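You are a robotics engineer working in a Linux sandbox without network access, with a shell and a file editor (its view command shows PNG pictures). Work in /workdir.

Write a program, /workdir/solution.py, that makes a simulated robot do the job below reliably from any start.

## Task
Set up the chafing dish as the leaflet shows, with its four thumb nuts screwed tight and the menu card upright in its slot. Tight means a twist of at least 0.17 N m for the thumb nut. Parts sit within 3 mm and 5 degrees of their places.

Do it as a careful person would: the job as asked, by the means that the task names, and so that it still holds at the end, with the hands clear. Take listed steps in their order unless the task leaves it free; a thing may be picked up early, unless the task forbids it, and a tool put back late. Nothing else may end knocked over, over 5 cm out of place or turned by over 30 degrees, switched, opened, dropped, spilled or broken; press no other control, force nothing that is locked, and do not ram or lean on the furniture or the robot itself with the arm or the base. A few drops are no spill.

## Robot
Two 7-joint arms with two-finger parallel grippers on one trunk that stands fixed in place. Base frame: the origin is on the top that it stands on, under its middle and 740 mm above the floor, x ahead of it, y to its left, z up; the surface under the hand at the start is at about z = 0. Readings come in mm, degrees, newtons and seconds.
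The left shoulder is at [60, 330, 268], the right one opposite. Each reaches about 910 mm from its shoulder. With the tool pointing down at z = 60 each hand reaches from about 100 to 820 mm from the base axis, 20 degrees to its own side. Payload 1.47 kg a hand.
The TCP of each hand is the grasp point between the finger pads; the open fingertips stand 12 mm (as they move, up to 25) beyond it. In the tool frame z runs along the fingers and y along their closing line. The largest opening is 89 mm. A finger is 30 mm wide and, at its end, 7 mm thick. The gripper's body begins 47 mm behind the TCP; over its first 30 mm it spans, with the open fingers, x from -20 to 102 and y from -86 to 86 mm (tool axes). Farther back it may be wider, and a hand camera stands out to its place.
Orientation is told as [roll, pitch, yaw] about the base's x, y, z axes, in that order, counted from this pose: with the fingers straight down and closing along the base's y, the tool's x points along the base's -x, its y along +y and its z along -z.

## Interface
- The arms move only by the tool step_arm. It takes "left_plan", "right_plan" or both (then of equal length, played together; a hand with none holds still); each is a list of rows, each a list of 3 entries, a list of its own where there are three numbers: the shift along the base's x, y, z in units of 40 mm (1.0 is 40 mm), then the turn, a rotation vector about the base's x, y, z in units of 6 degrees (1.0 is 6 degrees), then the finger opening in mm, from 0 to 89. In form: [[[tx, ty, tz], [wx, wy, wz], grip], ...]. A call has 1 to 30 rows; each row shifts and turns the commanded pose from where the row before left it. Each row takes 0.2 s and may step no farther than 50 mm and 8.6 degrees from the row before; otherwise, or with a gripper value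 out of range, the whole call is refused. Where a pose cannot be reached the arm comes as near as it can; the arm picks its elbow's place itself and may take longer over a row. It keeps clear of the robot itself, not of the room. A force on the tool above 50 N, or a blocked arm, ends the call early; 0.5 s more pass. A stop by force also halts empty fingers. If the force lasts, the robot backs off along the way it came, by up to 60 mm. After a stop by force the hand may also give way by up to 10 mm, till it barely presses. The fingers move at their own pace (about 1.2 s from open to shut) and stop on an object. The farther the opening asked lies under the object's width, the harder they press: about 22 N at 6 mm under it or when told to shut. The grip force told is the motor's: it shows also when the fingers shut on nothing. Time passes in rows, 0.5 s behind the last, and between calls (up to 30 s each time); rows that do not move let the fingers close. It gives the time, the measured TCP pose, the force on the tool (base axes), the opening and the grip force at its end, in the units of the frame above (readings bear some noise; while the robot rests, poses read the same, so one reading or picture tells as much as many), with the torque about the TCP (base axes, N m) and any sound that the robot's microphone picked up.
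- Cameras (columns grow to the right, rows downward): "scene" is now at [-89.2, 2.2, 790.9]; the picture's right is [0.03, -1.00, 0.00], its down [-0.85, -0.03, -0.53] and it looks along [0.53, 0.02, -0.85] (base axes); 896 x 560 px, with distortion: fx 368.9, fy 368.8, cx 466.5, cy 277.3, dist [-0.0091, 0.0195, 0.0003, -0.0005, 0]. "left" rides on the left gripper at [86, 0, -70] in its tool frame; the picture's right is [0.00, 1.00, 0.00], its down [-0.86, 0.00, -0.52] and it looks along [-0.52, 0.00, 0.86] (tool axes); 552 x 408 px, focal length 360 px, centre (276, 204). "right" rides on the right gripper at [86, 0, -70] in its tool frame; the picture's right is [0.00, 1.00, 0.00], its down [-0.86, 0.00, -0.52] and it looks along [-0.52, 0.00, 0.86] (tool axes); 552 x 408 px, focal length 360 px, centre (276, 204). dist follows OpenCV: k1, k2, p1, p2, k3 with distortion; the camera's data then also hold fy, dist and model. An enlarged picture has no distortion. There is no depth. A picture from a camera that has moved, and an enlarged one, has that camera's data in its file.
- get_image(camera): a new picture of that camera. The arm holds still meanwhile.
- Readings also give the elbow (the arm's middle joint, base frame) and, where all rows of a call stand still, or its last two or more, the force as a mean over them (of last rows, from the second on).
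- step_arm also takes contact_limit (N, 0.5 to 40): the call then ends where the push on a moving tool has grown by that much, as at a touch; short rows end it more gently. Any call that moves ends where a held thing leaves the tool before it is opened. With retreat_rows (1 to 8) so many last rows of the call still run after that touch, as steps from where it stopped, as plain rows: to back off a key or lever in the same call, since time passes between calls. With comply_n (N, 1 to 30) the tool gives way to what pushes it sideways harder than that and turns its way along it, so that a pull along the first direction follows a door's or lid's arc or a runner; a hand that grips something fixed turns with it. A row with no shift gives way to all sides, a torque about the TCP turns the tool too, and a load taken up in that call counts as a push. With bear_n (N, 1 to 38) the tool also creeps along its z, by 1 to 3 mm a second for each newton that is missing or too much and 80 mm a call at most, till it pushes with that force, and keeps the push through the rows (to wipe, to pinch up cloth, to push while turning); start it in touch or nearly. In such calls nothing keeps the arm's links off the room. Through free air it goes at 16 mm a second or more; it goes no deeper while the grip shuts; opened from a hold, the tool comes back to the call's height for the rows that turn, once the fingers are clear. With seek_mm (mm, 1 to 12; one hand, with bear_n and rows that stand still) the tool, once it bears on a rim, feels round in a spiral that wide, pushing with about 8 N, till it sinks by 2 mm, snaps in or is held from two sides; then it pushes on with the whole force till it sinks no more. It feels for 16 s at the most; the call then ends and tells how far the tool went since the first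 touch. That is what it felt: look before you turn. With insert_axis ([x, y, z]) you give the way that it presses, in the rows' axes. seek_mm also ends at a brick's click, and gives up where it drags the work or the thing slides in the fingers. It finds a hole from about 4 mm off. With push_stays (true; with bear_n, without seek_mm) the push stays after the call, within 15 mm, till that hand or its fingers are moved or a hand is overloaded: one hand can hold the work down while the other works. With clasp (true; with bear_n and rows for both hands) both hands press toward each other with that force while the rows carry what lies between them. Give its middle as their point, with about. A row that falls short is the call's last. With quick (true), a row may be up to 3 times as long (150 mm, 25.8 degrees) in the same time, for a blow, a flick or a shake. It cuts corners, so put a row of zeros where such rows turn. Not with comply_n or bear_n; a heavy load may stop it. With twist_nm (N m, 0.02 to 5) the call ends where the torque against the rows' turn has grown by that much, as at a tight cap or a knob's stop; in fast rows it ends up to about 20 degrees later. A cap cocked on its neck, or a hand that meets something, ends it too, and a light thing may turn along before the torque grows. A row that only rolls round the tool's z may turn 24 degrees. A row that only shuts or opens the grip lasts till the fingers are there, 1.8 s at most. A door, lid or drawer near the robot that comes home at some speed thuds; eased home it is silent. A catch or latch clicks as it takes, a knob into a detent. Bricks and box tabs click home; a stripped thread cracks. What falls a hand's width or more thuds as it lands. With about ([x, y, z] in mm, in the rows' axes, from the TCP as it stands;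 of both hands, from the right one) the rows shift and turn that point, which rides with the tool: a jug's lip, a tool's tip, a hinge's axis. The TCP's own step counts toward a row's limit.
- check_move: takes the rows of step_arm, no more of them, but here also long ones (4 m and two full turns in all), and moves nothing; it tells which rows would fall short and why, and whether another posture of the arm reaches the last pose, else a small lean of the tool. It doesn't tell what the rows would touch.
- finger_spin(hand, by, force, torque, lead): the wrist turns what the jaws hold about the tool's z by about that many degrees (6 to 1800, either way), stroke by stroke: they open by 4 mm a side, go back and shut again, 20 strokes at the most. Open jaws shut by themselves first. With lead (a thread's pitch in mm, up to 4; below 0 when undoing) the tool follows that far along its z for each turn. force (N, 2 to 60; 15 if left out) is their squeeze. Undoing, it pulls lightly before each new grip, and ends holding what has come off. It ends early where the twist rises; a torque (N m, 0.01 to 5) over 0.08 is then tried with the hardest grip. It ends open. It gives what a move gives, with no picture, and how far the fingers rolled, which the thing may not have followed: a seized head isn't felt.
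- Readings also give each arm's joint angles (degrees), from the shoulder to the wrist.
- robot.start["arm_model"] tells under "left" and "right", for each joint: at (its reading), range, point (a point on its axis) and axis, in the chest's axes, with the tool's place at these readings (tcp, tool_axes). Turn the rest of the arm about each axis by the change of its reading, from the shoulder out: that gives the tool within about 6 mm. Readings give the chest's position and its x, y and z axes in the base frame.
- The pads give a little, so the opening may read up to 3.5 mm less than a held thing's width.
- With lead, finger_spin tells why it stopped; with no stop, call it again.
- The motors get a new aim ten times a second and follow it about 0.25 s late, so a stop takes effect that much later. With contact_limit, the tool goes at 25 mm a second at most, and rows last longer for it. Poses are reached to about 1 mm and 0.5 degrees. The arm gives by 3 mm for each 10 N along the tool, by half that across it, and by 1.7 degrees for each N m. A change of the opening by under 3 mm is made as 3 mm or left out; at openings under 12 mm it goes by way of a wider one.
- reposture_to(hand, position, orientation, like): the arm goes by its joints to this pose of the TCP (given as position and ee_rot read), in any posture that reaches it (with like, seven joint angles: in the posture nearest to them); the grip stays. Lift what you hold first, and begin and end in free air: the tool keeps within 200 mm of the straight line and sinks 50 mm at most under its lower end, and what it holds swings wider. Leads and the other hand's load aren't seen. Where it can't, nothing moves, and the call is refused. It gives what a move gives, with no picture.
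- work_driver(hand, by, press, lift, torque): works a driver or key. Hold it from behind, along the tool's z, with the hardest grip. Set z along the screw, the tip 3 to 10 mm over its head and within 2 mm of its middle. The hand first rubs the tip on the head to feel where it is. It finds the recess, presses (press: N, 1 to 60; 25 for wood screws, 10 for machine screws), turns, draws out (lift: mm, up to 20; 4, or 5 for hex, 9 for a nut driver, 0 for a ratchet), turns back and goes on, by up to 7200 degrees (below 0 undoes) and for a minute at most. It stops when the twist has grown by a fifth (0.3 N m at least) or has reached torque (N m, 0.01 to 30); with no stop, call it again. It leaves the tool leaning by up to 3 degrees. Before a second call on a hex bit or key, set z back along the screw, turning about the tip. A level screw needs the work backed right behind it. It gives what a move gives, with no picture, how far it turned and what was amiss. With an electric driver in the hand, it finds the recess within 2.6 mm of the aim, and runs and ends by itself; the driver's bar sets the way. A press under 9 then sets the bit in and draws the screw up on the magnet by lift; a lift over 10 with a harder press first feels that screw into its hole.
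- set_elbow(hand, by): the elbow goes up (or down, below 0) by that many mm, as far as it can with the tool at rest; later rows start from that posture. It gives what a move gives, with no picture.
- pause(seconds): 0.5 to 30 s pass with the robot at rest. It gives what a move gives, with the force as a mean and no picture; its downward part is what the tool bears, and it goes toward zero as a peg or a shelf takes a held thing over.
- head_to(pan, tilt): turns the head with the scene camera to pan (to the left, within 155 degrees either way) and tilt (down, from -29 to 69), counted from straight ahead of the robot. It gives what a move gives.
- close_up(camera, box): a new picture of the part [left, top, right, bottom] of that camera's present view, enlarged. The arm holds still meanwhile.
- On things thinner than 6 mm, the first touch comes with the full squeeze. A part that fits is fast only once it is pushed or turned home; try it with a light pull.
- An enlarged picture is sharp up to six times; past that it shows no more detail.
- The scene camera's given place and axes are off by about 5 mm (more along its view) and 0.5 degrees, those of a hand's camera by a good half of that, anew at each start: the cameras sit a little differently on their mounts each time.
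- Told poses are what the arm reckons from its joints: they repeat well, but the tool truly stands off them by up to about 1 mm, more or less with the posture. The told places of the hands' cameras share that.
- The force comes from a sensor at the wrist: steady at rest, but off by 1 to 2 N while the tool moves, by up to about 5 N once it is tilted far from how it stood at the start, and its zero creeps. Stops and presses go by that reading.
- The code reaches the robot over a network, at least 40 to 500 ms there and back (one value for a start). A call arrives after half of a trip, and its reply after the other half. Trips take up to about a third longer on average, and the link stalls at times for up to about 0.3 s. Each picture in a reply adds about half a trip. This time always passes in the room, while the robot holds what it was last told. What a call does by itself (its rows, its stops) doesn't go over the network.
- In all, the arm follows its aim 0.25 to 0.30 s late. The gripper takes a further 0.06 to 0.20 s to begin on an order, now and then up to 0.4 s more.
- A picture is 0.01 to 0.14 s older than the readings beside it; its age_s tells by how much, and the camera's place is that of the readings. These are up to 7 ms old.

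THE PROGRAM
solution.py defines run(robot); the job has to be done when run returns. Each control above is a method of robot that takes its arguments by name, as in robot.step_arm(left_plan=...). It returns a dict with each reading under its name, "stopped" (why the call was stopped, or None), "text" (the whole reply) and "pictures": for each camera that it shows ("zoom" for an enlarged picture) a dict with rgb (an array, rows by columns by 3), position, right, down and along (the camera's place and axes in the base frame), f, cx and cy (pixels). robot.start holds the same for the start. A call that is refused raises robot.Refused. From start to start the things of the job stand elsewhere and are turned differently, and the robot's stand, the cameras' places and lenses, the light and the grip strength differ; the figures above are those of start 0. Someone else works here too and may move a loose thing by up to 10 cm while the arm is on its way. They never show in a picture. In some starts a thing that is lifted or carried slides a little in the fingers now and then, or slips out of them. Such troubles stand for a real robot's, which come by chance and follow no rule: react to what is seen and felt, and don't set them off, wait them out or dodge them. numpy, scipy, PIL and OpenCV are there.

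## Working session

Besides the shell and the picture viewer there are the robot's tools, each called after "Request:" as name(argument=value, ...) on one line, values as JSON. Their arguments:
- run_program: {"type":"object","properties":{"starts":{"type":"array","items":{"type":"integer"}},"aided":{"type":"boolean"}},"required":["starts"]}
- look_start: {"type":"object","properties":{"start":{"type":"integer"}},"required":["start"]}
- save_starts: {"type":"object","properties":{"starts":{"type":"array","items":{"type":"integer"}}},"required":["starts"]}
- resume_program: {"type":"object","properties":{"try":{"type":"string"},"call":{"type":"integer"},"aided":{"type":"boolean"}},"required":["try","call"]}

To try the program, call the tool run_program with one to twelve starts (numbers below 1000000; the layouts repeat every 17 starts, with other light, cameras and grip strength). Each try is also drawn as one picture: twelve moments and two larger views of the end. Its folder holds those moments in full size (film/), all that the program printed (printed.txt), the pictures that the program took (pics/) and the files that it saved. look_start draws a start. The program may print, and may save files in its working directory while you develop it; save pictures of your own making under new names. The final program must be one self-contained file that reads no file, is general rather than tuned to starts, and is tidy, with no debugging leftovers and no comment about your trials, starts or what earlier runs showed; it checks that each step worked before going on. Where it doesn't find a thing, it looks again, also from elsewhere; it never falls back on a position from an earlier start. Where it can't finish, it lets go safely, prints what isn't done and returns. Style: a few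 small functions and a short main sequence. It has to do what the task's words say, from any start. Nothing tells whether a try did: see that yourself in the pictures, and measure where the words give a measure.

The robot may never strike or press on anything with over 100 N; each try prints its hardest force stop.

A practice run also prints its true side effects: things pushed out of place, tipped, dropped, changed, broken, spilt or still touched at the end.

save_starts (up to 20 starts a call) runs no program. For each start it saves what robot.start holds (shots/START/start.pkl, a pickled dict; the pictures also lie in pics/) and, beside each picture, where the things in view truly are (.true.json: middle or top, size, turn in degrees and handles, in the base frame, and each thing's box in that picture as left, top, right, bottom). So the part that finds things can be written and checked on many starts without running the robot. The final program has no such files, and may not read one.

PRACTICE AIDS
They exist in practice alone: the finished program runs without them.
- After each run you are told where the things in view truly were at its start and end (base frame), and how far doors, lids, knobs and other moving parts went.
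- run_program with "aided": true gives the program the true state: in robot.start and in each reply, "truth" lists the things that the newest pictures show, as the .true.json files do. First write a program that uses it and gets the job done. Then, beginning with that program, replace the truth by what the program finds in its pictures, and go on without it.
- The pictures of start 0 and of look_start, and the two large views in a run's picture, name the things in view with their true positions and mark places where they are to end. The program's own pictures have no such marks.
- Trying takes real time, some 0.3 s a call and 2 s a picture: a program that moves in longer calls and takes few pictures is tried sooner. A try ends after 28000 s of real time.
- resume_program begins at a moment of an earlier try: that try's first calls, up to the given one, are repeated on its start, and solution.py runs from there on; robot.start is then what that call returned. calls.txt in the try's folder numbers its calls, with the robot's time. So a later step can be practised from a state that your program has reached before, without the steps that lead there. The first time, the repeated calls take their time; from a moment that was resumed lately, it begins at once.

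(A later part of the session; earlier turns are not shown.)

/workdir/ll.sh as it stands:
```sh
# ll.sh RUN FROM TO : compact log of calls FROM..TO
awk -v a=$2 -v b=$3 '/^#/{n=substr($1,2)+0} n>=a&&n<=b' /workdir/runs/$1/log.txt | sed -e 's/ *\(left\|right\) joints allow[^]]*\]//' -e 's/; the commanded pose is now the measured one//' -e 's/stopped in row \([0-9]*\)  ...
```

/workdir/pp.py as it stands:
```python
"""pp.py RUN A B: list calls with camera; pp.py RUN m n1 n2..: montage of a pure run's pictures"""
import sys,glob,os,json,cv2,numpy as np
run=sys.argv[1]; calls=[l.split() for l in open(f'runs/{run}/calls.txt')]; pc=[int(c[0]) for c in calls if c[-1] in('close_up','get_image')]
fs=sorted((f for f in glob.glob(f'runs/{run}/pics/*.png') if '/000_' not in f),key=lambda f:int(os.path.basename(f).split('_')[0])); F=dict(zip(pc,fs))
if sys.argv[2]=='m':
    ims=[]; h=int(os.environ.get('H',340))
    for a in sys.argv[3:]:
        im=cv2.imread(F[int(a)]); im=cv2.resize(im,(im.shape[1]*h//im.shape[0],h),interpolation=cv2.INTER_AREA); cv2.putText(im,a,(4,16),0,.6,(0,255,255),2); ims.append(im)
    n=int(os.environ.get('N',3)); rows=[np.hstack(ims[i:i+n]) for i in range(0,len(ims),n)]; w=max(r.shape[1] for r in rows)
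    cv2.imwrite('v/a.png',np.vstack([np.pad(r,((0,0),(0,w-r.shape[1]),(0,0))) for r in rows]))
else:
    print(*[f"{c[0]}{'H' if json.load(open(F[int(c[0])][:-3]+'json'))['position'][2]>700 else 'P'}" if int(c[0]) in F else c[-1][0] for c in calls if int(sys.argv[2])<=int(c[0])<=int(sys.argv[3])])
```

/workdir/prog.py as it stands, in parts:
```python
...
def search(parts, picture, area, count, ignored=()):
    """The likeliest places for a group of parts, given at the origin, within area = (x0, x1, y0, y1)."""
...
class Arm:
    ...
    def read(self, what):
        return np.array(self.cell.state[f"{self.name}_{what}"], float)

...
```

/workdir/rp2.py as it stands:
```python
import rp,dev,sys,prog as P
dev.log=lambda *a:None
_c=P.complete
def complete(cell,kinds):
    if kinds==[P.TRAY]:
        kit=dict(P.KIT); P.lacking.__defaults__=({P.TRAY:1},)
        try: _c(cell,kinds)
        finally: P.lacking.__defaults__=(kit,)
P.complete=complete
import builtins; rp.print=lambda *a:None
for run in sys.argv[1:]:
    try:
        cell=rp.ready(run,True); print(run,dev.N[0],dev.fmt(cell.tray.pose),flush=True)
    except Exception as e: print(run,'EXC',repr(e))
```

```bash
cd /workdir && n=$(grep -m1 "DONE dish lid" runs/044_start218/log.txt | awk '{print $6}'); W=210 sh ll.sh 044_start218 $((n-42)) $((n)) | grep -v "^#.*rep " | cut -c1-200 | tail -42; sed -n 202,216p dev.py; python pp.py 054_start283 680 737
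```

```text
#614 pic scene
 load dish lid OK q0.89 n68 q0.84 n53 (564.9 -164.9 167.4|-0.2 -0.8 130.0) d [-0.4 0.6 0.3] [0.8 0.4 0.3] err[ 1. -1.1 -0.1] yaw0.0 tilt0 vs1
#615 r=1x[ 0.7 0.7 -12.9 -0.7 -0.4 0.1] g0 contact_limit=8  -> t1571.8 [565.9 -163.9 194.6] [0.1 -0.5 -49.7] F [1.8 -0.4 -0.2] gap 24.0 22.3
#616 r=1x[-0.5 -0.4 0. 0. -0. -0.2] g0  -> t1572.7 [564.5 -165.0 194.1] [0.1 -0.5 -50.2] F [2.1 -0.5 0.0] gap 24.0 23.1
#617 r=1x[0.3 0.2 0. 0. 0. 0. ] g0  -> t1573.6 [564.6 -164.7 194.6] [0.1 -0.5 -50.2] F [1.8 -0.5 -0.3] gap 24.0 23.4
#618 r=7x[ 0. 0. -19.3 0. 0. 0. ] g0 contact_limit=6  -> t1575.8 [565.8 -164.7 181.5] [0.1 -0.5 -50.2] F [1.8 -0.3 1.3] gap 24.0 22.5 STOP7 touch; the commanded pose now lies on the row's line as far 
#619 r=1x[0 0 0 0 0 0] g33  -> t1576.9 [565.7 -164.7 181.4] [0.1 -0.5 -50.2] F [1.8 -0.4 1.1] gap 32.8 0.1
#620 r=4x[-0. -0. 25. 0. 0. 0.] g33  -> t1578.4 [565.1 -164.5 206.6] [0.2 -0.5 -50.2] F [1.8 -0.3 0.8] gap 32.8 0.0
#621 r=4x[ 0. 0. 75. 0. 0. 0.] g50  -> t1580.0 [565.0 -164.8 282.1] [0.2 -0.6 -50.2] F [1.9 -0.3 1.1] gap 49.5 0.0
#623 pic right
 fit burner tray 15 OK q0.56 n679 (528.7 -123.8 0.0|0.0 -0.0 130.6) d [-1.42 -0.02 0. ] [-0. 0. -0.02] err[0.1 0.4 0. ] yaw-0.4 tilt0
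#624 pic scene
 fit dish lid 1 OK q0.86 n179 (565.1 -164.0 141.4|-0.1 -0.4 129.7) d [-0.76 0.72 -0.09] [ 0.33 0.19 -0.47] err[-0.9 -0. -0.1] yaw-0.3 tilt0
 fit dish lid 1 OK q0.77 n87 (565.1 -163.8 141.5|0.0 -0.0 129.6) d [-0.01 0.12 0. ] [-0. 0. -0.03] err[-0.9 0.2 0. ] yaw-0.4 tilt0
 fit pan frame 5 OK q0.50 n335 (529.6 -124.5 112.0|0.0 0.0 130.4) d [ 0.4 -0.91 0. ] [-0. 0. 0.13] err[ 0.6 -0.5 0. ] yaw0.4 tilt0
 fit burner tray 3 OK q0.95 n57 (528.8 -123.9 0.0|0.0 -0.0 130.6) d [ 0.05 -0.12 -0. ] [ 0. 0. -0.] err[0.1 0.3 0. ] yaw-0.4 tilt0
== PLAN dish lid right 0 (0.0 0.0 38.9|0.0 0.0 105.0) [ 18. 11. 0. 95. 0. 74. -36.] 0.2
#626 r=1x[0 0 0 0 0 0] g70  -> t1586.0 [564.7 -164.2 280.4] [0.0 0.2 -125.4] F [2.0 -0.4 1.1] gap 69.5 0.2
#627 pic right
 fit dish lid 1 OK q0.81 n92 (565.1 -164.4 141.5|0.0 -0.0 129.3) d [-0.01 -0.53 0. ] [-0. 0. -0.36] err[-0.9 -0.4 0. ] yaw-0.7 tilt0
#628 r=4x[ 0.4 -0.2 -73. -0.2 0.1 -0.3] g38  -> t1587.8 [565.6 -164.0 207.5] [-0.1 0.0 -125.4] F [1.9 -0.2 1.0] gap 37.5 0.0
#629 pic right
 fit dish lid 1 OK q0.85 n77 (565.4 -164.8 141.5|0.0 -0.0 129.5) d [ 0.29 -0.41 0. ] [-0. 0. 0.24] err[-0.6 -0.8 0. ] yaw-0.5 tilt0
#630 r=2x[ -0.2 -0.8 -27.1 -0.1 -0.1 -0.1] g38 contact_limit=6  -> t1589.9 [565.5 -165.0 180.6] [-0.1 -0.2 -125.7] F [1.9 -0.5 1.0] gap 37.5 0.1
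#631 r=1x[0 0 0 0 0 0] g0  -> t1591.4 [565.5 -165.1 180.5] [-0.1 -0.2 -125.7] F [1.9 -0.5 1.1] gap 23.5 22.3
#632 r=1x[-1.5 -0.4 0. 0. -0. 0.7] g0 contact_limit=25  -> t1592.3 [563.4 -165.2 180.6] [-0.1 -0.2 -125.2] F [1.9 -0.4 1.3] gap 23.5 23.1
#633 r=1x[ 0.4 -0.2 0. 0. 0. 0. ] g0  -> t1593.3 [563.5 -165.1 180.6] [-0.1 -0.2 -125.2] F [1.5 -0.5 1.6] gap 23.5 22.6
#634 r=1x[ 0.3 -0.2 0. 0. 0. 0. ] g0  -> t1594.2 [564.5 -164.7 180.6] [-0.1 -0.2 -125.2] F [1.4 -0.1 1.3] gap 23.5 23.0
#635 r=1x[-0.3 -0.4 0. 0. 0. 0. ] g0  -> t1595.1 [564.7 -166.0 180.5] [-0.1 -0.2 -125.2] F [1.9 0.0 1.1] gap 23.5 23.4
#636 r=1x[-0.4 0.3 0. 0. 0. 0. ] g0  -> t1596.0 [563.6 -166.1 180.5] [-0.1 -0.2 -125.2] F [2.3 -0.6 1.2] gap 23.5 23.2
#637 r=1x[0.2 0.3 0. 0. 0. 0. ] g0  -> t1596.9 [563.6 -165.4 180.4] [-0.1 -0.2 -125.2] F [1.8 -0.8 1.4] gap 23.5 23.0
#638 r=1x[0 0 0 0 0 0] g32  -> t1598.0 [563.6 -165.4 180.3] [-0.1 -0.2 -125.2] F [1.9 -0.3 1.1] gap 32.5 0.0
#639 r=4x[ 0. -0. 25. 0. 0. 0.] g32  -> t1599.5 [564.3 -165.4 205.7] [0.0 -0.1 -125.2] F [1.8 -0.3 0.9] gap 32.5 0.0
#640 r=4x[ 0. 0. 75. 0. 0. 0.] g50  -> t1601.1 [563.6 -165.5 280.9] [0.0 -0.2 -125.2] F [1.9 -0.2 1.0] gap 49.5 0.0
#642 pic right
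 fit burner tray 15 OK q0.68 n687 (528.4 -123.6 0.0|0.0 0.0 130.6) d [-0.34 0.23 0. ] [ 0. -0. 0.01] err[-0.2 0.5 0. ] yaw-0.4 tilt0
#643 pic scene
 fit dish lid 1 OK q0.83 n184 (563.5 -164.5 141.9|0.0 -0.3 130.3) d [-0.9 0.19 0.35] [0.17 0.19 0.2 ] err[-0.4 -0.6 0.3] yaw0.3 tilt0
 fit dish lid 1 OK q0.79 n92 (563.4 -164.7 141.5|0.0 -0.0 130.4) d [-0.18 -0.16 0. ] [-0. 0. 0.03] err[-0.6 -0.7 0. ] yaw0.4 tilt0
 fit pan frame 5 OK q0.56 n325 (529.3 -124.1 112.0|0.0 0.0 130.3) d [0.01 0.11 0. ] [ 0. 0. -0.07] err[ 0.3 -0.1 0. ] yaw0.3 tilt0
 fit burner tray 3 OK q0.96 n64 (528.7 -123.9 0.0|0.0 0.0 130.6) d [ 0.29 -0.22 -0. ] [-0. 0. 0.02] err[0.1 0.3 0. ] yaw-0.4 tilt0
== DONE dish lid call 643 t 1602.6
_check=P.check_load
def check_load(arm,more=()):
    before=arm.load.moved(P.EYE); pics=[]; look=arm.look; head=arm.cell.look
    def spy(*a): pics.append(look(*a)); return pics[-1]
    def spy2(*a): pics.append(head(*a)); return pics[-1]
    arm.look=spy; arm.cell.look=spy2; ok=False
    try: _check(arm,more); ok=True
    finally:
        del arm.look, arm.cell.look
        if pics:
            pics+=more
            part=arm.load; solids=arm.cell.solids(but=[part]); fs=[_fit([part],[pic],np.full(6,.01),solids=solids,reach=1) for pic in pics]
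            log('   load',part.kind.name,'OK' if ok else 'FAIL',*[f'q{f.quality:.2f} n{f.count}' for f in fs],fmt(part.pose),'d',(part.pose[:3,3]-before.pose[:3,3]).round(1),P.turn_between(before.pose,part.pose).round(1),near(part,pics[0].truth+pics[-1].truth),f'vs{P.lean(part.pose):.0f}')
            for pic in pics: draw(pic.im,pic,[part],(0,0,255) if ok else (255,0,255),solids); cv2.imwrite(f'o/{pic.n:04d}.jpg',pic.im)
            pickle.dump(dict(parts=pack([before]),others=pack([p for p in arm.cell.parts if p is not part]),pics=[pic.args for pic in pics],a=([1.5,.3,5,2,6,2],),k=dict(axes=P.finger_axes(arm),reach=8),truth=truths(part.kind,pics)),open(f'o/{pics[0].n:04d}_load.pkl','wb'))
680P r s 683H r r 686P r 688P r r 691P r s 694H 695H r 697P r 699P r r 702P r s 705H r r 708P r 710P r r 713P r s 716H r 718P r 720P r r 723P r s 726H r r 729P r 731P r r 734P r s 737H
```

```bash
cd /workdir && cat > t21.py <<'E'
"""error budget of first placements, from aided logs (tray axes)"""
import re,glob,numpy as np,collections
V=lambda s:np.array(re.findall(r'-?\d+\.?\d*',s),float); C=lambda v:v[0]+1j*v[1]
R=collections.defaultdict(list)
for f in sorted(glob.glob('runs/0[34]*/log.txt')):
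    if f<'runs/034': continue
    L=open(f).read().replace('\n     t',' t').split('\n'); st=None
    for l in L:
        if l.startswith('   fit burner tray') and ' OK ' in l:
            p=V(re.search(r'\((.*?)\)',l)[1]); r=np.exp(1j*np.radians(p[5])); te=C(V(l.split('err')[1])) if 'err' in l else None; tp=C(p)
            if te is not None: ttrue=tp-te
        elif l.startswith('   load') and ' OK ' in l:
            kind=l.split(' OK ')[0].split()[-1]
            st=dict(kind=kind,te=te,le=C(V(l.split('err')[1])) if 'err' in l else None,tools=[],load=C(V(re.search(r'\((.*?)\)',l)[1])),t0=tool,tp=tp)
        elif l.startswith('#') and (m:=re.search(r' t[\d.]+/\d+ (\[.*?\]) (\[.*?\])',l)):
            new=C(V(m[1]))
            if st and 'contact_limit=6' in l and 'drift' not in st: st.update(drift=new-tool,arm=l.split()[2][0],yaw=V(m[2])[2],moved=new-st['t0'])
            tool=new
        elif st and 'drift' in st and l.startswith('   fit') and st['kind']+' 1 OK' in l and 'err' in l:
            p=C(V(re.search(r'\((.*?)\)',l)[1])); e=C(V(l.split('err')[1])); fin=(p-e-ttrue)/r; fin-=53*round(fin.real/53)
            if st['kind'] in('pan','dish','lid') and st['te'] is not None and st['le'] is not None and abs(fin)<6:
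                aim=(st['load']+st['moved']-st['drift']-st['tp'])/r; aim-=53*round(aim.real/53)
                rest=fin-(aim+(st['te']-st['le']+st['drift'])/r)
                R[st['kind'],st['arm']].append([aim,st['te']/r,-st['le']/r,st['drift']/r,rest,fin,-st['le']/np.exp(1j*np.radians(st['yaw']))])
            st=None
print('               aim | stand est | -load est | drift | rest | FINAL | -load est in tool axes')
for k,v in sorted(R.items()):
    v=np.array(v); print(*k,len(v),*[f'| {m.real:4.1f}±{a:.1f} {m.imag:4.1f}±{b:.1f}' for m,a,b in zip(v.mean(0),v.real.std(0),v.imag.std(0))])
E
python t21.py; python pp.py 054_start283 625 683
```

```text
               aim | stand est | -load est | drift | rest | FINAL | -load est in tool axes
dish l 28 | -0.0±0.8 -0.4±0.9 | -0.2±1.0 -0.1±0.8 |  0.4±0.8  0.3±1.1 | -0.2±0.4 -0.0±0.4 | -0.2±1.0  0.3±0.7 | -0.3±0.8  0.0±1.3 | -0.4±1.1 -0.6±0.7
dish r 32 | -0.2±1.3  0.3±1.1 |  0.3±0.8 -0.4±0.7 | -0.1±0.9  0.3±0.8 |  0.0±0.4 -0.3±0.4 | -0.0±1.0 -0.3±0.7 |  0.1±0.9 -0.4±0.9 |  0.3±0.8  0.1±0.9
lid l 12 | -0.2±0.9 -0.2±0.7 |  0.1±1.5 -0.5±0.7 |  0.3±0.5 -0.1±0.7 | -0.2±0.4 -0.4±0.2 |  0.4±0.8  0.2±0.8 |  0.4±1.4 -1.0±0.9 | -0.3±0.5 -0.2±0.6
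lid r 48 | -0.0±0.9 -0.1±0.9 | -0.3±1.0 -0.2±0.8 | -0.1±0.7 -0.1±0.8 | -0.3±0.3 -0.5±0.4 |  0.1±0.6  0.1±0.8 | -0.6±1.0 -0.8±1.1 | -0.1±0.9 -0.2±0.6
pan l 3 | -0.4±0.2  0.5±0.2 |  0.7±0.5 -0.5±0.9 |  0.2±0.3 -0.3±0.5 |  0.1±0.3 -0.5±0.4 | -0.0±0.5 -0.3±0.9 |  0.7±0.6 -1.0±0.4 | -0.3±0.5 -0.2±0.3
pan r 27 |  0.1±1.0 -0.2±1.3 | -0.2±0.7 -0.3±0.8 |  0.1±0.6  0.4±0.9 |  0.2±0.3 -0.4±0.5 | -0.0±1.0  0.6±1.3 |  0.2±1.1  0.1±0.9 |  0.4±0.9 -0.0±0.6
s s s s s s r 632P 633H r s 636H r s 639P s 641P s s 644P s r r s r s 651H 652H r 654P r 656P r r 659P r s 662H r r 665P r 667P r r 670P r s 673H r 675P r 677P r r 680P r s 683H
```

```bash
cd /workdir && cat > t22.py <<'E'
"""error of gauge (part relative to tray), from aided logs (tray axes)"""
import re,glob,numpy as np,collections
V=lambda s:np.array(re.findall(r'-?\d+\.?\d*',s),float); C=lambda v:v[0]+1j*v[1]
R=collections.defaultdict(list)
for f in sorted(glob.glob('runs/0[34]*/log.txt')):
    L=open(f).read().replace('\n     t',' t').split('\n')
    for i,l in enumerate(L):
        if l.startswith('#') and (m:=re.search(r' t[\d.]+/\d+ (\[.*?\]) (\[.*?\])',l)): yaw=V(m[2])[2]
        if l.startswith('   fit pan frame 5') and 'tray 3' in L[i+1] and all('err' in x for x in L[i-1:i+2]):
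            ty=V(re.search(r'\((.*?)\)',L[i+1])[1])[5]; r=np.exp(1j*np.radians(ty)); e=[C(V(x.split('err')[1]))/r for x in L[i-1:i+2]]
            R[L[i-1].split()[2],'OK' in L[i+1]].append([e[0]-e[2],e[1]-e[2],e[0]-e[1],e[0],e[2]])
print('part-tray | frame-tray | part-frame | part | tray')
for k,v in sorted(R.items()):
    v=np.array(v); print(*k,len(v),*[f'| {m.real:4.1f}±{a:.1f} {m.imag:4.1f}±{b:.1f}' for m,a,b in zip(v.mean(0),v.real.std(0),v.imag.std(0))])
E
python t22.py; export OMP_NUM_THREADS=1; (python rp2.py 054_start{282,283,284,285,286,288} > /tmp/a.txt & python rp2.py 054_start{289,290,291,292,293} > /tmp/b.txt; wait); cat /tmp/a.txt /tmp/b.txt | cut -c1-60 | grep EXC; for r in 282 288 289 290 292; do echo $r; python t15.py 054_start$r; done; N=4 H=280 python pp.py 054_start283 m 644 651 652 654
```

```text
part-tray | frame-tray | part-frame | part | tray
dish True 68 | -0.4±0.6  0.3±0.5 | -0.2±0.8  0.3±0.6 | -0.1±0.9 -0.0±0.6 | -0.4±0.6 -0.1±0.7 | -0.1±0.7 -0.3±0.8
lid True 57 | -0.0±0.6  0.5±0.7 | -0.2±0.8  0.3±0.5 |  0.2±0.9  0.1±0.6 | -0.1±0.7 -0.1±0.6 | -0.1±0.7 -0.6±0.7
pan True 35 | -0.1±0.5  0.3±0.8 | -0.6±0.6  0.3±0.5 |  0.4±0.7 -0.0±0.7 | -0.3±0.6 -0.2±0.7 | -0.2±0.6 -0.5±0.5
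282
528  pan frame(-1.2 -0.3  0.2) pan( 0.0  0.3  0.6)
559 dish frame(-1.2  0.2  0.2) pan(-0.1 -0.4  0.4) dish(-0.7 -0.6 -0.0)
591 dish frame(-0.2 -0.7  0.3) pan(-0.9 -0.6  0.2) dish(-2.2 -0.2  0.2) dish(-0.0 -0.9  0.8)
621  lid frame( 0.1 -0.6  0.3) pan( 0.4  0.5  0.0) dish(-1.3 -0.3  0.2) lid(-1.3 -1.2  0.1) dish( 0.9 -0.8  0.9)
651  lid frame(-1.2 -0.0 -0.0) pan( 0.9  0.9  0.3) dish(-1.2 -0.3  0.2) lid(-1.4 -1.1  0.2) dish( 1.0 -0.9  0.9) lid( 0.7 -1.2  0.4)
288
564  pan frame( 0.6 -0.2 -0.1) pan( 1.0 -0.7  0.2)
600 dish frame(-0.2 -0.6 -0.1) pan( 1.0 -0.8 -0.1) dish(-0.1 -0.4 -0.1)
636 dish frame( 0.6 -0.9 -0.1) pan( 0.8 -1.0 -0.0) dish(-0.3 -0.7 -0.0) dish( 0.8 -0.6  0.1)
652 dish frame( 0.9 -1.2 -0.3) pan( 0.8 -1.6 -0.2) dish(-0.0 -0.8 -0.2) dish( 1.2 -1.1  0.1)
684  lid frame( 0.3 -0.9 -0.1) pan( 0.9 -1.4 -0.1) dish(-0.8 -0.8 -0.1) lid(-2.0  0.9  0.3) dish( 0.3 -0.9  0.2)
700  lid frame(-0.3 -1.0 -0.0) pan( 0.8 -1.3  0.0) dish(-1.4 -0.8 -0.0) lid(-2.5  0.8  0.4) dish(-0.2 -0.8  0.2)
717  lid frame( 0.4 -1.1 -0.3) pan( 2.5 -1.7 -0.3) dish(-0.6 -0.9 -0.2) lid( 0.7 -2.0 -0.1) dish( 0.5 -1.3  0.0)
731  lid frame( 0.6 -1.1 -0.3) pan( 3.1 -1.7 -0.3) dish(-0.5 -0.9 -0.2) lid( 0.8  0.9  0.1) dish( 0.7 -1.3 -0.0)
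289
496  pan frame(-1.0 -0.3  0.3) pan(-0.3 -1.4  0.4)
529 dish frame(-1.1 -0.5  0.2) pan(-0.6 -1.6  0.1) dish(-0.1 -0.9  0.5)
561 dish frame(-0.2 -0.7  0.2) pan(-0.2 -1.3  0.4) dish(-1.2 -0.4  0.6) dish(-0.8 -1.0  0.5)
578 dish frame(-0.1 -0.4  0.3) pan( 0.7 -1.2  0.3) dish( 0.9 -0.2  0.0) dish( 0.0 -0.5  0.6)
613  lid frame(-0.1 -0.3  0.3) pan( 0.7 -1.0  0.3) dish( 0.9 -0.1  0.0) lid(-1.0  0.3  0.1) dish( 0.1 -0.7  0.4)
642  lid frame( 0.1 -0.3  0.2) pan(-0.6 -0.6  0.4) dish( 0.7  0.0  0.0) lid(-1.3  0.4  0.1) dish(-0.1 -0.6  0.4) lid(-0.7 -0.4  0.4)
290
292
650  pan frame(-0.4  1.3  0.1) pan(-0.5  0.6 -0.2)
680 dish frame( 0.4  1.5  0.1) pan(-0.1  0.1 -0.2) dish(-0.4 -0.1 -0.2)
711 dish frame(-0.5  1.5  0.1) pan( 0.2  0.8 -0.2) dish(-1.0  0.7 -0.3) dish( 0.4  0.0  0.2)
746  lid frame(-0.2  1.4  0.1) pan( 0.4  0.7 -0.2) dish(-0.7  0.6 -0.3) lid(-0.8 -0.8 -0.1) dish( 0.4  0.7  0.3)
776  lid frame( 0.3  1.3  0.0) pan( 0.6  0.7 -0.2) dish(-0.5  0.6 -0.3) lid(-0.9 -0.8 -0.1) dish( 0.6  0.6  0.3) lid( 0.3 -1.5  0.3)Traceback (most recent call last):
  File "/workdir/t15.py", line 26, in <module>
    sight(arm,pic,part.pose[2,3]);
    ~~~~~^^^^^^^^^^^^^^^^^^^^^^^^
  File "/workdir/prog.py", line 1614, in sight
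    elif is_gone(cell, stand):
         ~~~~~~~^^^^^^^^^^^^^
  File "/workdir/prog.py", line 1481, in is_gone
    seen = fit(parts, [cell.look(parts[0].corners)], NEAR, None, cell.solids(but=parts), 3)
                       ~~~~~~~~~^^^^^^^^^^^^^^^^^^
  File "/workdir/prog.py", line 995, in look
    data = self.call("close_up", camera="scene", box=box)["pictures"]["zoom"]
           ~~~~~~~~~^^^^^^^^^^^^^^^^^^^^^^^^^^^^^^^^^^^^^
  File "/workdir/prog.py", line 967, in call
    raise Refusal(f"{control} was refused: {refusal}") from None
prog.Refusal: close_up was refused: 'R' object has no attribute 'close_up'
```

View /workdir/v/a.png

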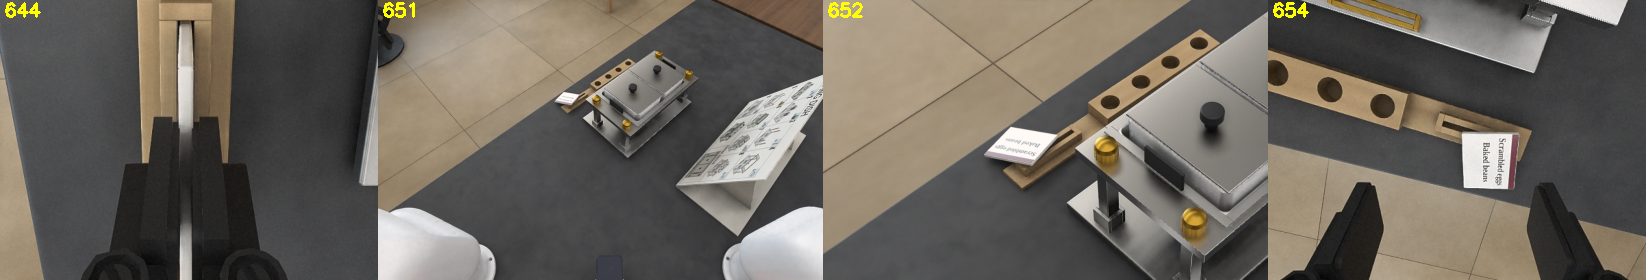

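```bash
cd /workdir && cmp solution.py solution_054.py && wc -l solution.py && cat src/g_handling.py
```

```text
2136 solution.py
# ---------------------------------------------------------------- taking and setting down

RISE = 100
UNWOUND = -35                                       # from this angle, the right wrist can turn on by half a turn
PRESS = {"insert_axis": [0, 0, -1]}
ASIDE = ((0, 0), (0, 0), (1.2, 0.5), (-1.2, -0.5), (-0.5, 1.2), (0.5, -1.2))


@dataclass
class Seat:
    """Where a part belongs on its base, and how deep it goes in."""
    kind: Kind
    base: Part
    local: np.ndarray
    depth: float
    slack: float                                    # a touch higher than this over the seat is on its rim

    @property
    def pose(self):
        return self.base.pose @ self.local

    @property
    def rise(self):
        return self.depth + headroom(self.kind)


@dataclass
class Plan:
    cost: float
    arm: Arm
    part: Part
    hold: Hold
    joints: np.ndarray


def headroom(kind):
    """How high over a surface a part is brought before it is lowered."""
    return max(60, kind.droop + 25)


def blindness(T):
    """A cost for tool poses in which the hand's camera looks too far off the plumb line to see what is under it."""
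    return max(0, 130 - lean(T @ CAMERA)) * 0.6


def effort(arm, part, goal, start, end):
    """A cost for turning the joints and the part on its way to `goal`; a nut needs room for the wrist to turn on."""
    cramped = max(0, arm.side * end[6] - UNWOUND) * (part.kind is NUT)
    return abs(end - start).max() / 40 + norm(turn_between(part.pose, goal)) * part.kind.size / 1000 + cramped / 4


def plan_move(cell, parts, goal, rise, holds=None, turning=True):
    """The easiest way to take one of these parts that also serves to set it down at `goal`; None if there is none."""
    kind, best, known = parts[0].kind, None, {}
    ends = [goal @ pose(yaw=yaw) for yaw in turns_of(kind) if turning or not yaw]
    rooms = {(arm, held): arm.room(but=parts * held) for arm in cell.arms for held in (False, True)}

    def access(arm, T, gap, height, held):
        key = arm, gap, (T.round(2) + 0.0).tobytes()
        if key not in known:
            known[key] = arm.access(T, gap, height, rooms[arm, held])
        return known[key]

    for hold, arm, part in product(sorted(holds or kind.holds, key=attrgetter("cost")), cell.arms, parts):
        if best and hold.cost >= best.cost:
            break
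        downward = [end for end in ends if end[2] @ hold.grasp[:, 2] < -0.2]
        take = downward and access(arm, part.pose @ hold.outside, hold.width + hold.berth, RISE, False)
        for end in downward if take else ():
            put = access(arm, end @ hold.grasp, hold.width + 9, rise, True)
            if put:
                cost = hold.cost + take.cost + put.cost + effort(arm, part, end, take.joints, put.joints)
                cost += sum(blindness(T @ hold.grasp) for T in (part.pose, end))
                if not best or cost < best.cost:
                    best = Plan(cost, arm, part, hold, take.joints)
    return best


def glide(arm, T, **options):
    stopped = arm.slide(T, **options)
    if stopped:
        raise Trouble(f"the {arm.name} hand was stopped: {stopped}")


def settle(arm, goal, size, slack, limit=8):
    """Takes what the fingers hold to about `slack` from pose `goal`; small steps are halved, as they overshoot."""
    glide(arm, goal @ inv(arm.carried), contact_limit=limit)
    for enough in np.linspace(slack, max(slack, 0.9), 10):
        held = arm.tool @ arm.carried
        miss, turn, middle = (goal - held)[:2, 3], turn_between(held, goal), pose(*held[:3, 3])
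        turn *= abs(turn) > 110 * enough / max(size, 80)
        if norm(miss) < enough and not turn.any():
            break
        glide(arm, middle @ from_twist(0.55 * np.r_[miss, 0, turn]) @ inv(middle) @ arm.tool)


def finger_axes(arm):
    """Upright axes at the pads, with y along the closing line."""
    line = arm.tool[:3, 1]
    ahead = np.cross(line, [0, 0, 1]) / norm(line[:2])
    return from_axes(ahead, line, np.cross(ahead, line), apply(arm.tool, [0, 0, 12]))


def overlap(part, tool, gap):
    """How far the fingertips reach down past the part's top, and so how far it can sink between them."""
    return part.corners[:, 2].max() - apply(tool, oblong(30, 0, fingertip(gap)))[:, 2].min()


def aligned(cell, picture):
    """The picture, with its camera's place corrected so that it shows the stand where that is known to be."""
    stand = cell.group(cell.tray)
    fit(stand, [picture], FIXED, None, cell.solids(but=stand), 3, [3, 3, 4, 0.2, 0.2, 0.2])
    return picture


def head_views(cell, part):
    """The head's picture of a part at the stand; none of a nut, which it shows too coarsely."""
    return [] if part.kind is NUT else [aligned(cell, cell.look(part.corners))]


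def check_load(arm, more=()):
    """Sees whether the part still lies in the fingers as it did, and if not, how it lies now."""
    cell, part, axes = arm.cell, arm.load, finger_axes(arm)
    pictures = [arm.look(part.corners)] + head_views(cell, part) + [aligned(cell, picture) for picture in more]
    solids, small = cell.solids(but=[part]), part.kind.size < 100
    best = fit([part], pictures, np.full(6, 0.1), solids=solids, reach=2)
    best.quality += 0.1 * small
    slips = (product(np.arange(0, np.clip(overlap(part, arm.tool, arm.gap) - 2.5, 1, 41), 10), [0], (0, -12, 12))
             if small else product([0], (0, -6, 6, -12, 12, -18, 18, -24, 24), (0, -7, 7, -16, 16)))
    slips = [axes @ pose(0, 0, -sunk, 0, pitch, roll) @ inv(axes) for sunk, roll, pitch in slips]
    for starts, enough in ((slips[:1], 1), (slips[1:], 0.72)):
        best = best_fit(best, [part], starts, enough, pictures, [1.5, 0.3, 5, 3, 6, 2], axes, solids, 8)
    if not is_sure(part.kind, best, 0.9):
        raise Trouble(f"it can't be seen how the {part.kind.name} lies in the fingers")
    part.pose = best.move @ part.pose
    arm.carried = inv(arm.tool) @ part.pose


def is_gone(cell, parts):
    """Whether the head has a view of where these parts should be, and doesn't see them there."""
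    seen = fit(parts, [cell.look(parts[0].corners)], NEAR, None, cell.solids(but=parts), 3)
    return seen.count > 40 and not is_sure(parts[0].kind, seen, 0.75)


def follow(cell, part, picture, reach):
    """Refits the part, and moves what is on it along; tells whether it is there, as a hidden nut is taken to be."""
    found = refit(cell, [part], [picture], reach=reach)
    if found:
        move_all([other for other in cell.parts if other.base is part], found.move)
    return found is not None or part.kind is NUT and not in_plain_view(cell, part, picture)


def approach(plan):
    """Brings the open fingers down round the part, following it by eye; for the card, which may lean, its rack."""
    cell, arm, part, hold, large = plan.arm.cell, plan.arm, plan.part, plan.hold, plan.part.kind.size > 200
    guide = part.base if part.kind is CARD and part.base else part
    height = np.clip(overlap(part, part.pose @ hold.outside, hold.width) + 10, 0, RISE - 20)
    if large and not part.nudges and not follow(cell, part, overlook(arm, part), 12):
        raise missing(part)
    arm.travel(plan.joints)
    arm.stay(gap=max(hold.width + 30, 70))
    for reach in (3, 3, 3) if large or part.nudges else (12, 5, 5, 5):
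        if not follow(cell, guide, arm.look(guide.corners), reach) and (not large or is_gone(cell, [part])):
            break
        target = backed(part.pose @ hold.outside, height)
        if distance(arm.tool, target) < 3:
            return glide(arm, part.pose @ hold.grasp, contact_limit=6)
        glide(arm, target, gap=hold.width + hold.berth, contact_limit=10 if lean(part.pose) > 1 else None)
    raise missing(guide)


def lift(arm):
    """Lifts the load straight up till it is free of what is round it and, if the way is open, of what it lay within."""
    load, room, heights = arm.load, arm.room(), range(35, 150, 15)
    if load.kind is LEG and 5 < lean(load.pose) < 40:
        glide(arm, shifted(arm.tool, *20 * load.pose[:3, 2]), pace=8, contact_limit=15)
    middle, half = load.kind.box
    points = points_in([(load.pose @ pose(*middle), half)])
    plays = [room.clearance(points + [0, 0, z]) for z in heights]
    rims = [part.corners[:, 2].max() for part in arm.cell.parts if part is not load and covers(part, load.middle)]
    least = max(rims) - points[:, 2].min() if rims and min(plays) > 2 else 0
    height = next((z for z, play in zip(heights, plays) if z > least and play > 12), 150)
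    glide(arm, shifted(arm.tool, z=height + load.kind.droop), pace=12, contact_limit=30)


def check_way_up(cell, nut, picture, quality):
    """Makes sure that a nut which seems upright, and fits a close picture this well, isn't upside down."""
    twin = Part(NUT, nut.pose @ NUT.twins[0])
    rival = fit([twin], [picture], solids=cell.solids([nut])).quality
    if rival > max(0.75, quality):
        nut.pose = twin.pose
        raise Trouble("the thumb nut lies upside down")
    if quality < max(0.65, rival):
        raise missing(nut)


def grip(plan):
    """Shuts the fingers on the part, which they centre between them."""
    arm, part = plan.arm, plan.part
    arm.stay(gap=0)
    arm.width, arm.carried = plan.hold.width, inv(arm.tool) @ part.pose
    arm.carried[1, 3] -= (arm.carried @ plan.hold.grasp)[1, 3]
    part.pose = arm.tool @ arm.carried


def pick(plan):
    cell, arm, part = plan.arm.cell, plan.arm, plan.part
    plan.hold.cost += 12
    approach(plan)
    if part.kind is PAN:                            # its handle is low: the pads need all of it
        arm.stay(gap=10)
        arm.slide(arm.tool @ pose(z=5), pace=1.5, contact_limit=3)
    grip(plan)
    picture, spread = arm.look(part.corners), [2, 2, 0.01, 0.5, 0.05, 2] if lean(part.pose) < 1 else [2, 2, 1, 3, 1, 3]
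    seen = refit(cell, [part], [picture], spread, finger_axes(arm), 4)
    if part.kind is NUT and lean(part.pose) < 20 and in_plain_view(cell, part, picture):
        check_way_up(cell, part, picture, seen.quality if seen else 0)
    if abs(arm.gap - arm.width) > (6 if part.kind is NUT else 2.5):
        raise missing(part)
    plan.hold.cost -= 12
    arm.load, arm.carried, part.base = part, inv(arm.tool) @ part.pose, None
    if plan.hold.entry:
        glide(arm, arm.tool @ pose(z=-plan.hold.entry), contact_limit=15)
    lift(arm)


def on_edge(arm, T):
    """A posture that holds the load over pose T nearly on its edge, where it has less leverage, or None."""
    room, grip = arm.room(), pose(*(T @ inv(arm.carried))[:3, 3])
    axis = np.cross(T[:3, 3] - grip[:3, 3], [0, 0, 1])
    inward = -arm.side * np.sign(axis @ grip[:3, 3])
    for angle in (65, 50, 35):
        turn = grip @ from_twist(np.r_[0, 0, 0, angle * axis / norm(axis)]) @ inv(grip)
        way = arm.access(shifted(turn @ T @ inv(arm.carried), z=60), arm.width, 0, room)
        if way:
            return np.clip(way.joints + np.r_[np.zeros(6), 55 * inward], *LIMITS)
    return None


def way_over(arm, goal, rise):
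    """The handiest of the load's like turns for coming down to `goal` and the posture for it, or None."""
    room, ways = arm.room(), []
    for turn in turns_of(arm.load.kind):
        end = goal @ pose(yaw=turn)
        way = arm.access(end @ inv(arm.carried), arm.width + 5, rise, room, -1.2)
        if way:
            ways.append((way.cost + effort(arm, arm.load, end, arm.joints, way.joints), turn, way.joints))
    return min(ways, key=itemgetter(0))[1:] if ways else None


def carry(arm, goal, rise):
    """Takes the load to `rise` over `goal`, the long frame on its edge; tells by which turn it will sit there."""
    way = way_over(arm, goal, rise)
    if not way:
        raise Trouble(f"the {arm.load.kind.name} can't be set down as it is held")
    turn, joints = way
    if arm.load.kind is FRAME and norm((arm.load.pose - goal)[:2, 3]) > 100:
        for via in [on_edge(arm, levelled(T, goal[2, 3] + rise)) for T in (arm.load.pose, goal @ pose(yaw=turn))]:
            if via is not None and arm.route(via) is not None:
                arm.travel(via)
    arm.travel(joints)
    return turn


def sight(arm, picture, level):
    """Corrects the place of the stand by how the picture shows its parts up to about this level."""
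    cell, stand = arm.cell, arm.cell.group(arm.cell.tray)
    low = [part for part in stand if part.pose[2, 3] < level + 50]
    if arm.load:
        picture.fingers += [(frame, half + 2) for frame, half in arm.load.solids]
    found = refit(cell, low, [picture], STILL, reach=2.5) or refit(cell, low, [picture], NEAR)
    if found:
        move_all([part for part in stand if part not in low], found.move)
    elif is_gone(cell, stand):
        raise missing(cell.tray)
    cell.tray.lost = False


def hover(arm, seat, aside):
    """Brings the load, by eye, to just over its seat; the other hand looks at the frame's far end."""
    turn = carry(arm, seat.pose, seat.rise)
    for height, slack in ((18, 2), (5, 0.4)):
        if seat.kind.droop and arm.gap > arm.width + 3.5:
            set_down(arm, [])
            raise Trouble(f"the {seat.kind.name} has prised the fingers apart and needs a new grip")
        far_end = 2 * arm.load.middle - finger_axes(arm)[:3, 3]
        more = hand_views(arm.cell, far_end, 240) if seat.kind is FRAME and slack < 1 else ()
        sight(arm, arm.look(), seat.pose[2, 3])
        check_load(arm, more)
        settle(arm, shifted(seat.pose @ pose(yaw=turn), *aside, seat.depth + height), seat.kind.size, slack)


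def lower(arm, level, limit=6):
    """Lowers the load till it touches; tells how far over `level` it then is."""
    arm.slide(shifted(arm.tool, z=level - 6 - arm.load.pose[2, 3]), pace=3, contact_limit=limit)
    return arm.load.pose[2, 3] - level


def insert(arm, seat):
    """Lowers the load into its seat, feeling for the way in if it lands on the rim."""
    level = seat.pose[2, 3]
    if lower(arm, level) > seat.slack and lower(arm, level) > seat.slack:
        arm.stay(10, bear_n=8, seek_mm=3, **PRESS)
        arm.slide(shifted(arm.tool, z=3))
        if lower(arm, level) > seat.slack:
            raise Trouble(f"the {seat.kind.name} doesn't go in")


def withdraw(arm):
    """Opens the fingers and draws them back."""
    arm.load = None
    arm.stay(gap=max(arm.opening, arm.gap + 9))
    glide(arm, backed(arm.tool, 25), pace=8)
    glide(arm, shifted(arm.tool, z=RISE - 25), gap=max(arm.opening, 50))


def still_holds(arm):
    """After a mishap: lets the fingers shut, and tells whether the load is still between them."""
    part, arm.load = arm.load, None
    arm.stay(6)
    if arm.gap > 2:
        arm.load, arm.width = part, min(arm.width, arm.gap)
    else:
        part.pose, part.lost = levelled(part.pose), True
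    return arm.load is not None


def deliver(arm, seat, enter=insert):
    """Brings the load into its seat, trying afresh if it slides or lands on the rim."""
    cell = arm.cell
    for aside in ASIDE:
        if not way_over(arm, seat.pose, seat.rise):
            break
        try:
            hover(arm, seat, aside)
            return enter(arm, seat)
        except Trouble as trouble:
            if not (arm.load and still_holds(arm)):
                raise
            print(f"Trying again: {trouble}")
        glide(arm, shifted(arm.tool, z=max(10, seat.pose[2, 3] + seat.rise - arm.load.pose[2, 3])), pace=8)
        if cell.tray.lost:
            relocate(cell, cell.tray, [arm.look(), cell.look(area_corners(around(cell.tray.middle, 240)))])
    raise Trouble(f"the {seat.kind.name} can't be brought into its seat")


def free_spots(cell, part, turn=EYE):
    """Poses, nearest first, at which the part has room on the table where something as large has stood."""
    room = Room(FURNITURE[1:] + cell.solids(but=[part]))
    turned = Part(part.kind, turn @ pose(*-part.kind.box[0]))
    for spot in sorted(cell.spots, key=lambda spot: norm(spot.middle - part.middle)):
        placed = turned.moved(shifted(spot.pose, z=-turned.corners[:, 2].min()))
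        if spot.kind.holds and spot.kind.size > 0.9 * part.kind.size and room.clearance(points_in(placed.solids)) > 10:
            yield placed.pose


def set_down(arm, goals):
    """Puts the load on the table at the first of the poses that the arm can reach, or else on what is under it."""
    part, goal = arm.load, next((T for T in goals if way_over(arm, T, headroom(arm.load.kind))), None)
    if goal is not None:
        carry(arm, goal, headroom(part.kind))
    lower(arm, -30)
    withdraw(arm)
    part.lost = True


def clear_hands(cell):
    """Frees the hands of what they hold and takes them away from things."""
    for arm in cell.arms:
        if arm.load and still_holds(arm):
            set_down(arm, free_spots(cell, arm.load))
        if arm.room().clearance(*placed_balls(arm.side, arm.joints, hand_balls(arm.gap))) < 20:
            withdraw(arm)
        arm.park()


def bother(cell, part, seat):
    """The cost of the easiest way to bring the part to its seat."""
    plan = plan_move(cell, [part], seat.pose, seat.rise)
    return plan.cost if plan else 999


def plan_drag(cell, part, goal):
    return plan_move(cell, [part], goal, RISE, part.kind.drags, False)


def drag(plan, goal):
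    """Slides a part, without lifting it, by as much as it lies off `goal`."""
    arm, part, move = plan.arm, plan.part, goal @ inv(plan.part.pose)
    approach(plan)
    part.lost = True
    goal = move @ part.pose
    grip(plan)
    with suppress(Trouble):
        settle(arm, goal, part.kind.size, 0.6, 25)
    part.pose = levelled(arm.tool @ arm.carried, goal[2, 3])
    withdraw(arm)


def on_table(cell, part):
    """Whether the part is about within the ground between the robot and where things first stood."""
    ground = np.vstack([thing.corners for thing in cell.spots + [cell.tray]] + [oblong(200, 800, 0, 100)])
    ground = cv2.convexHull(ground[:, :2].astype("f"))
    return all(cv2.pointPolygonTest(ground, corner, True) > -48 for corner in part.corners[:, :2].tolist())


def ease(cell, part, shifts, cost):
    """Slides a part by that one of the shifts which lessens cost() most; tells whether any was worth it."""
    start, others, ways = part.pose, cell.solids(but=[part]), []
    worth = cost() - 12
    for x, y in shifts if worth > 25 else ():
        moved = [part.moved(pose(k * x, k * y, 4.5)) for k in (0.5, 1)]
        if all(gap_between(one.solids, others) > 4 and on_table(cell, one) for one in moved):
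            part.pose = goal = shifted(start, x, y)
            price, part.pose = cost() + np.hypot(x, y) / 20, start
            if price < worth and (plan := plan_drag(cell, part, goal)):
                ways.append((price + plan.cost / 2, plan, goal))
    if ways:
        _, plan, goal = min(ways, key=itemgetter(0))
        drag(plan, goal)
        part.lost = not refit(cell, [part], [overlook(plan.arm, part)], reach=12)
    return bool(ways)


def relays(cell, part):
    """Plans and goals for taking the part to a free spot: upright, on its side or, at the worst, still upside down."""
    rooms = [(arm, arm.room()) for arm in cell.arms]
    holds = [hold for hold in part.kind.holds + (scooping(part) if part.kind is NUT else [])
             if any(arm.access(part.pose @ hold.grasp, hold.width + hold.berth, 0, room) for arm, room in rooms)]
    turns = [EYE] + [pose(yaw=yaw, pitch=90) for yaw in range(0, 360, 45) if part.kind.topples > 90]
    goals = [T for turn in turns for T in list(free_spots(cell, part, turn))[:3]]
    if lean(part.pose) > 135:
        goals += [T for T in free_spots(cell, part, pose(pitch=180)) if distance(T, part.pose) > 30]
    for goal in goals if holds else ():
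        if plan := plan_move(cell, [part], goal, headroom(part.kind), holds):
            yield plan, goal


def relay(cell, part, seat):
    """Takes a part that lies awkwardly to a pose on the table that is better for it; tells whether there was one."""
    way = None
    for plan, goal in relays(cell, part):
        if plan_move(cell, [Part(part.kind, goal)], seat.pose, seat.rise):
            way = plan, goal
            break
        if lean(part.pose) > 135:
            way = way or (plan, goal)
    if way:
        pick(way[0])
        set_down(way[0].arm, [way[1]])
    return bool(way)
```

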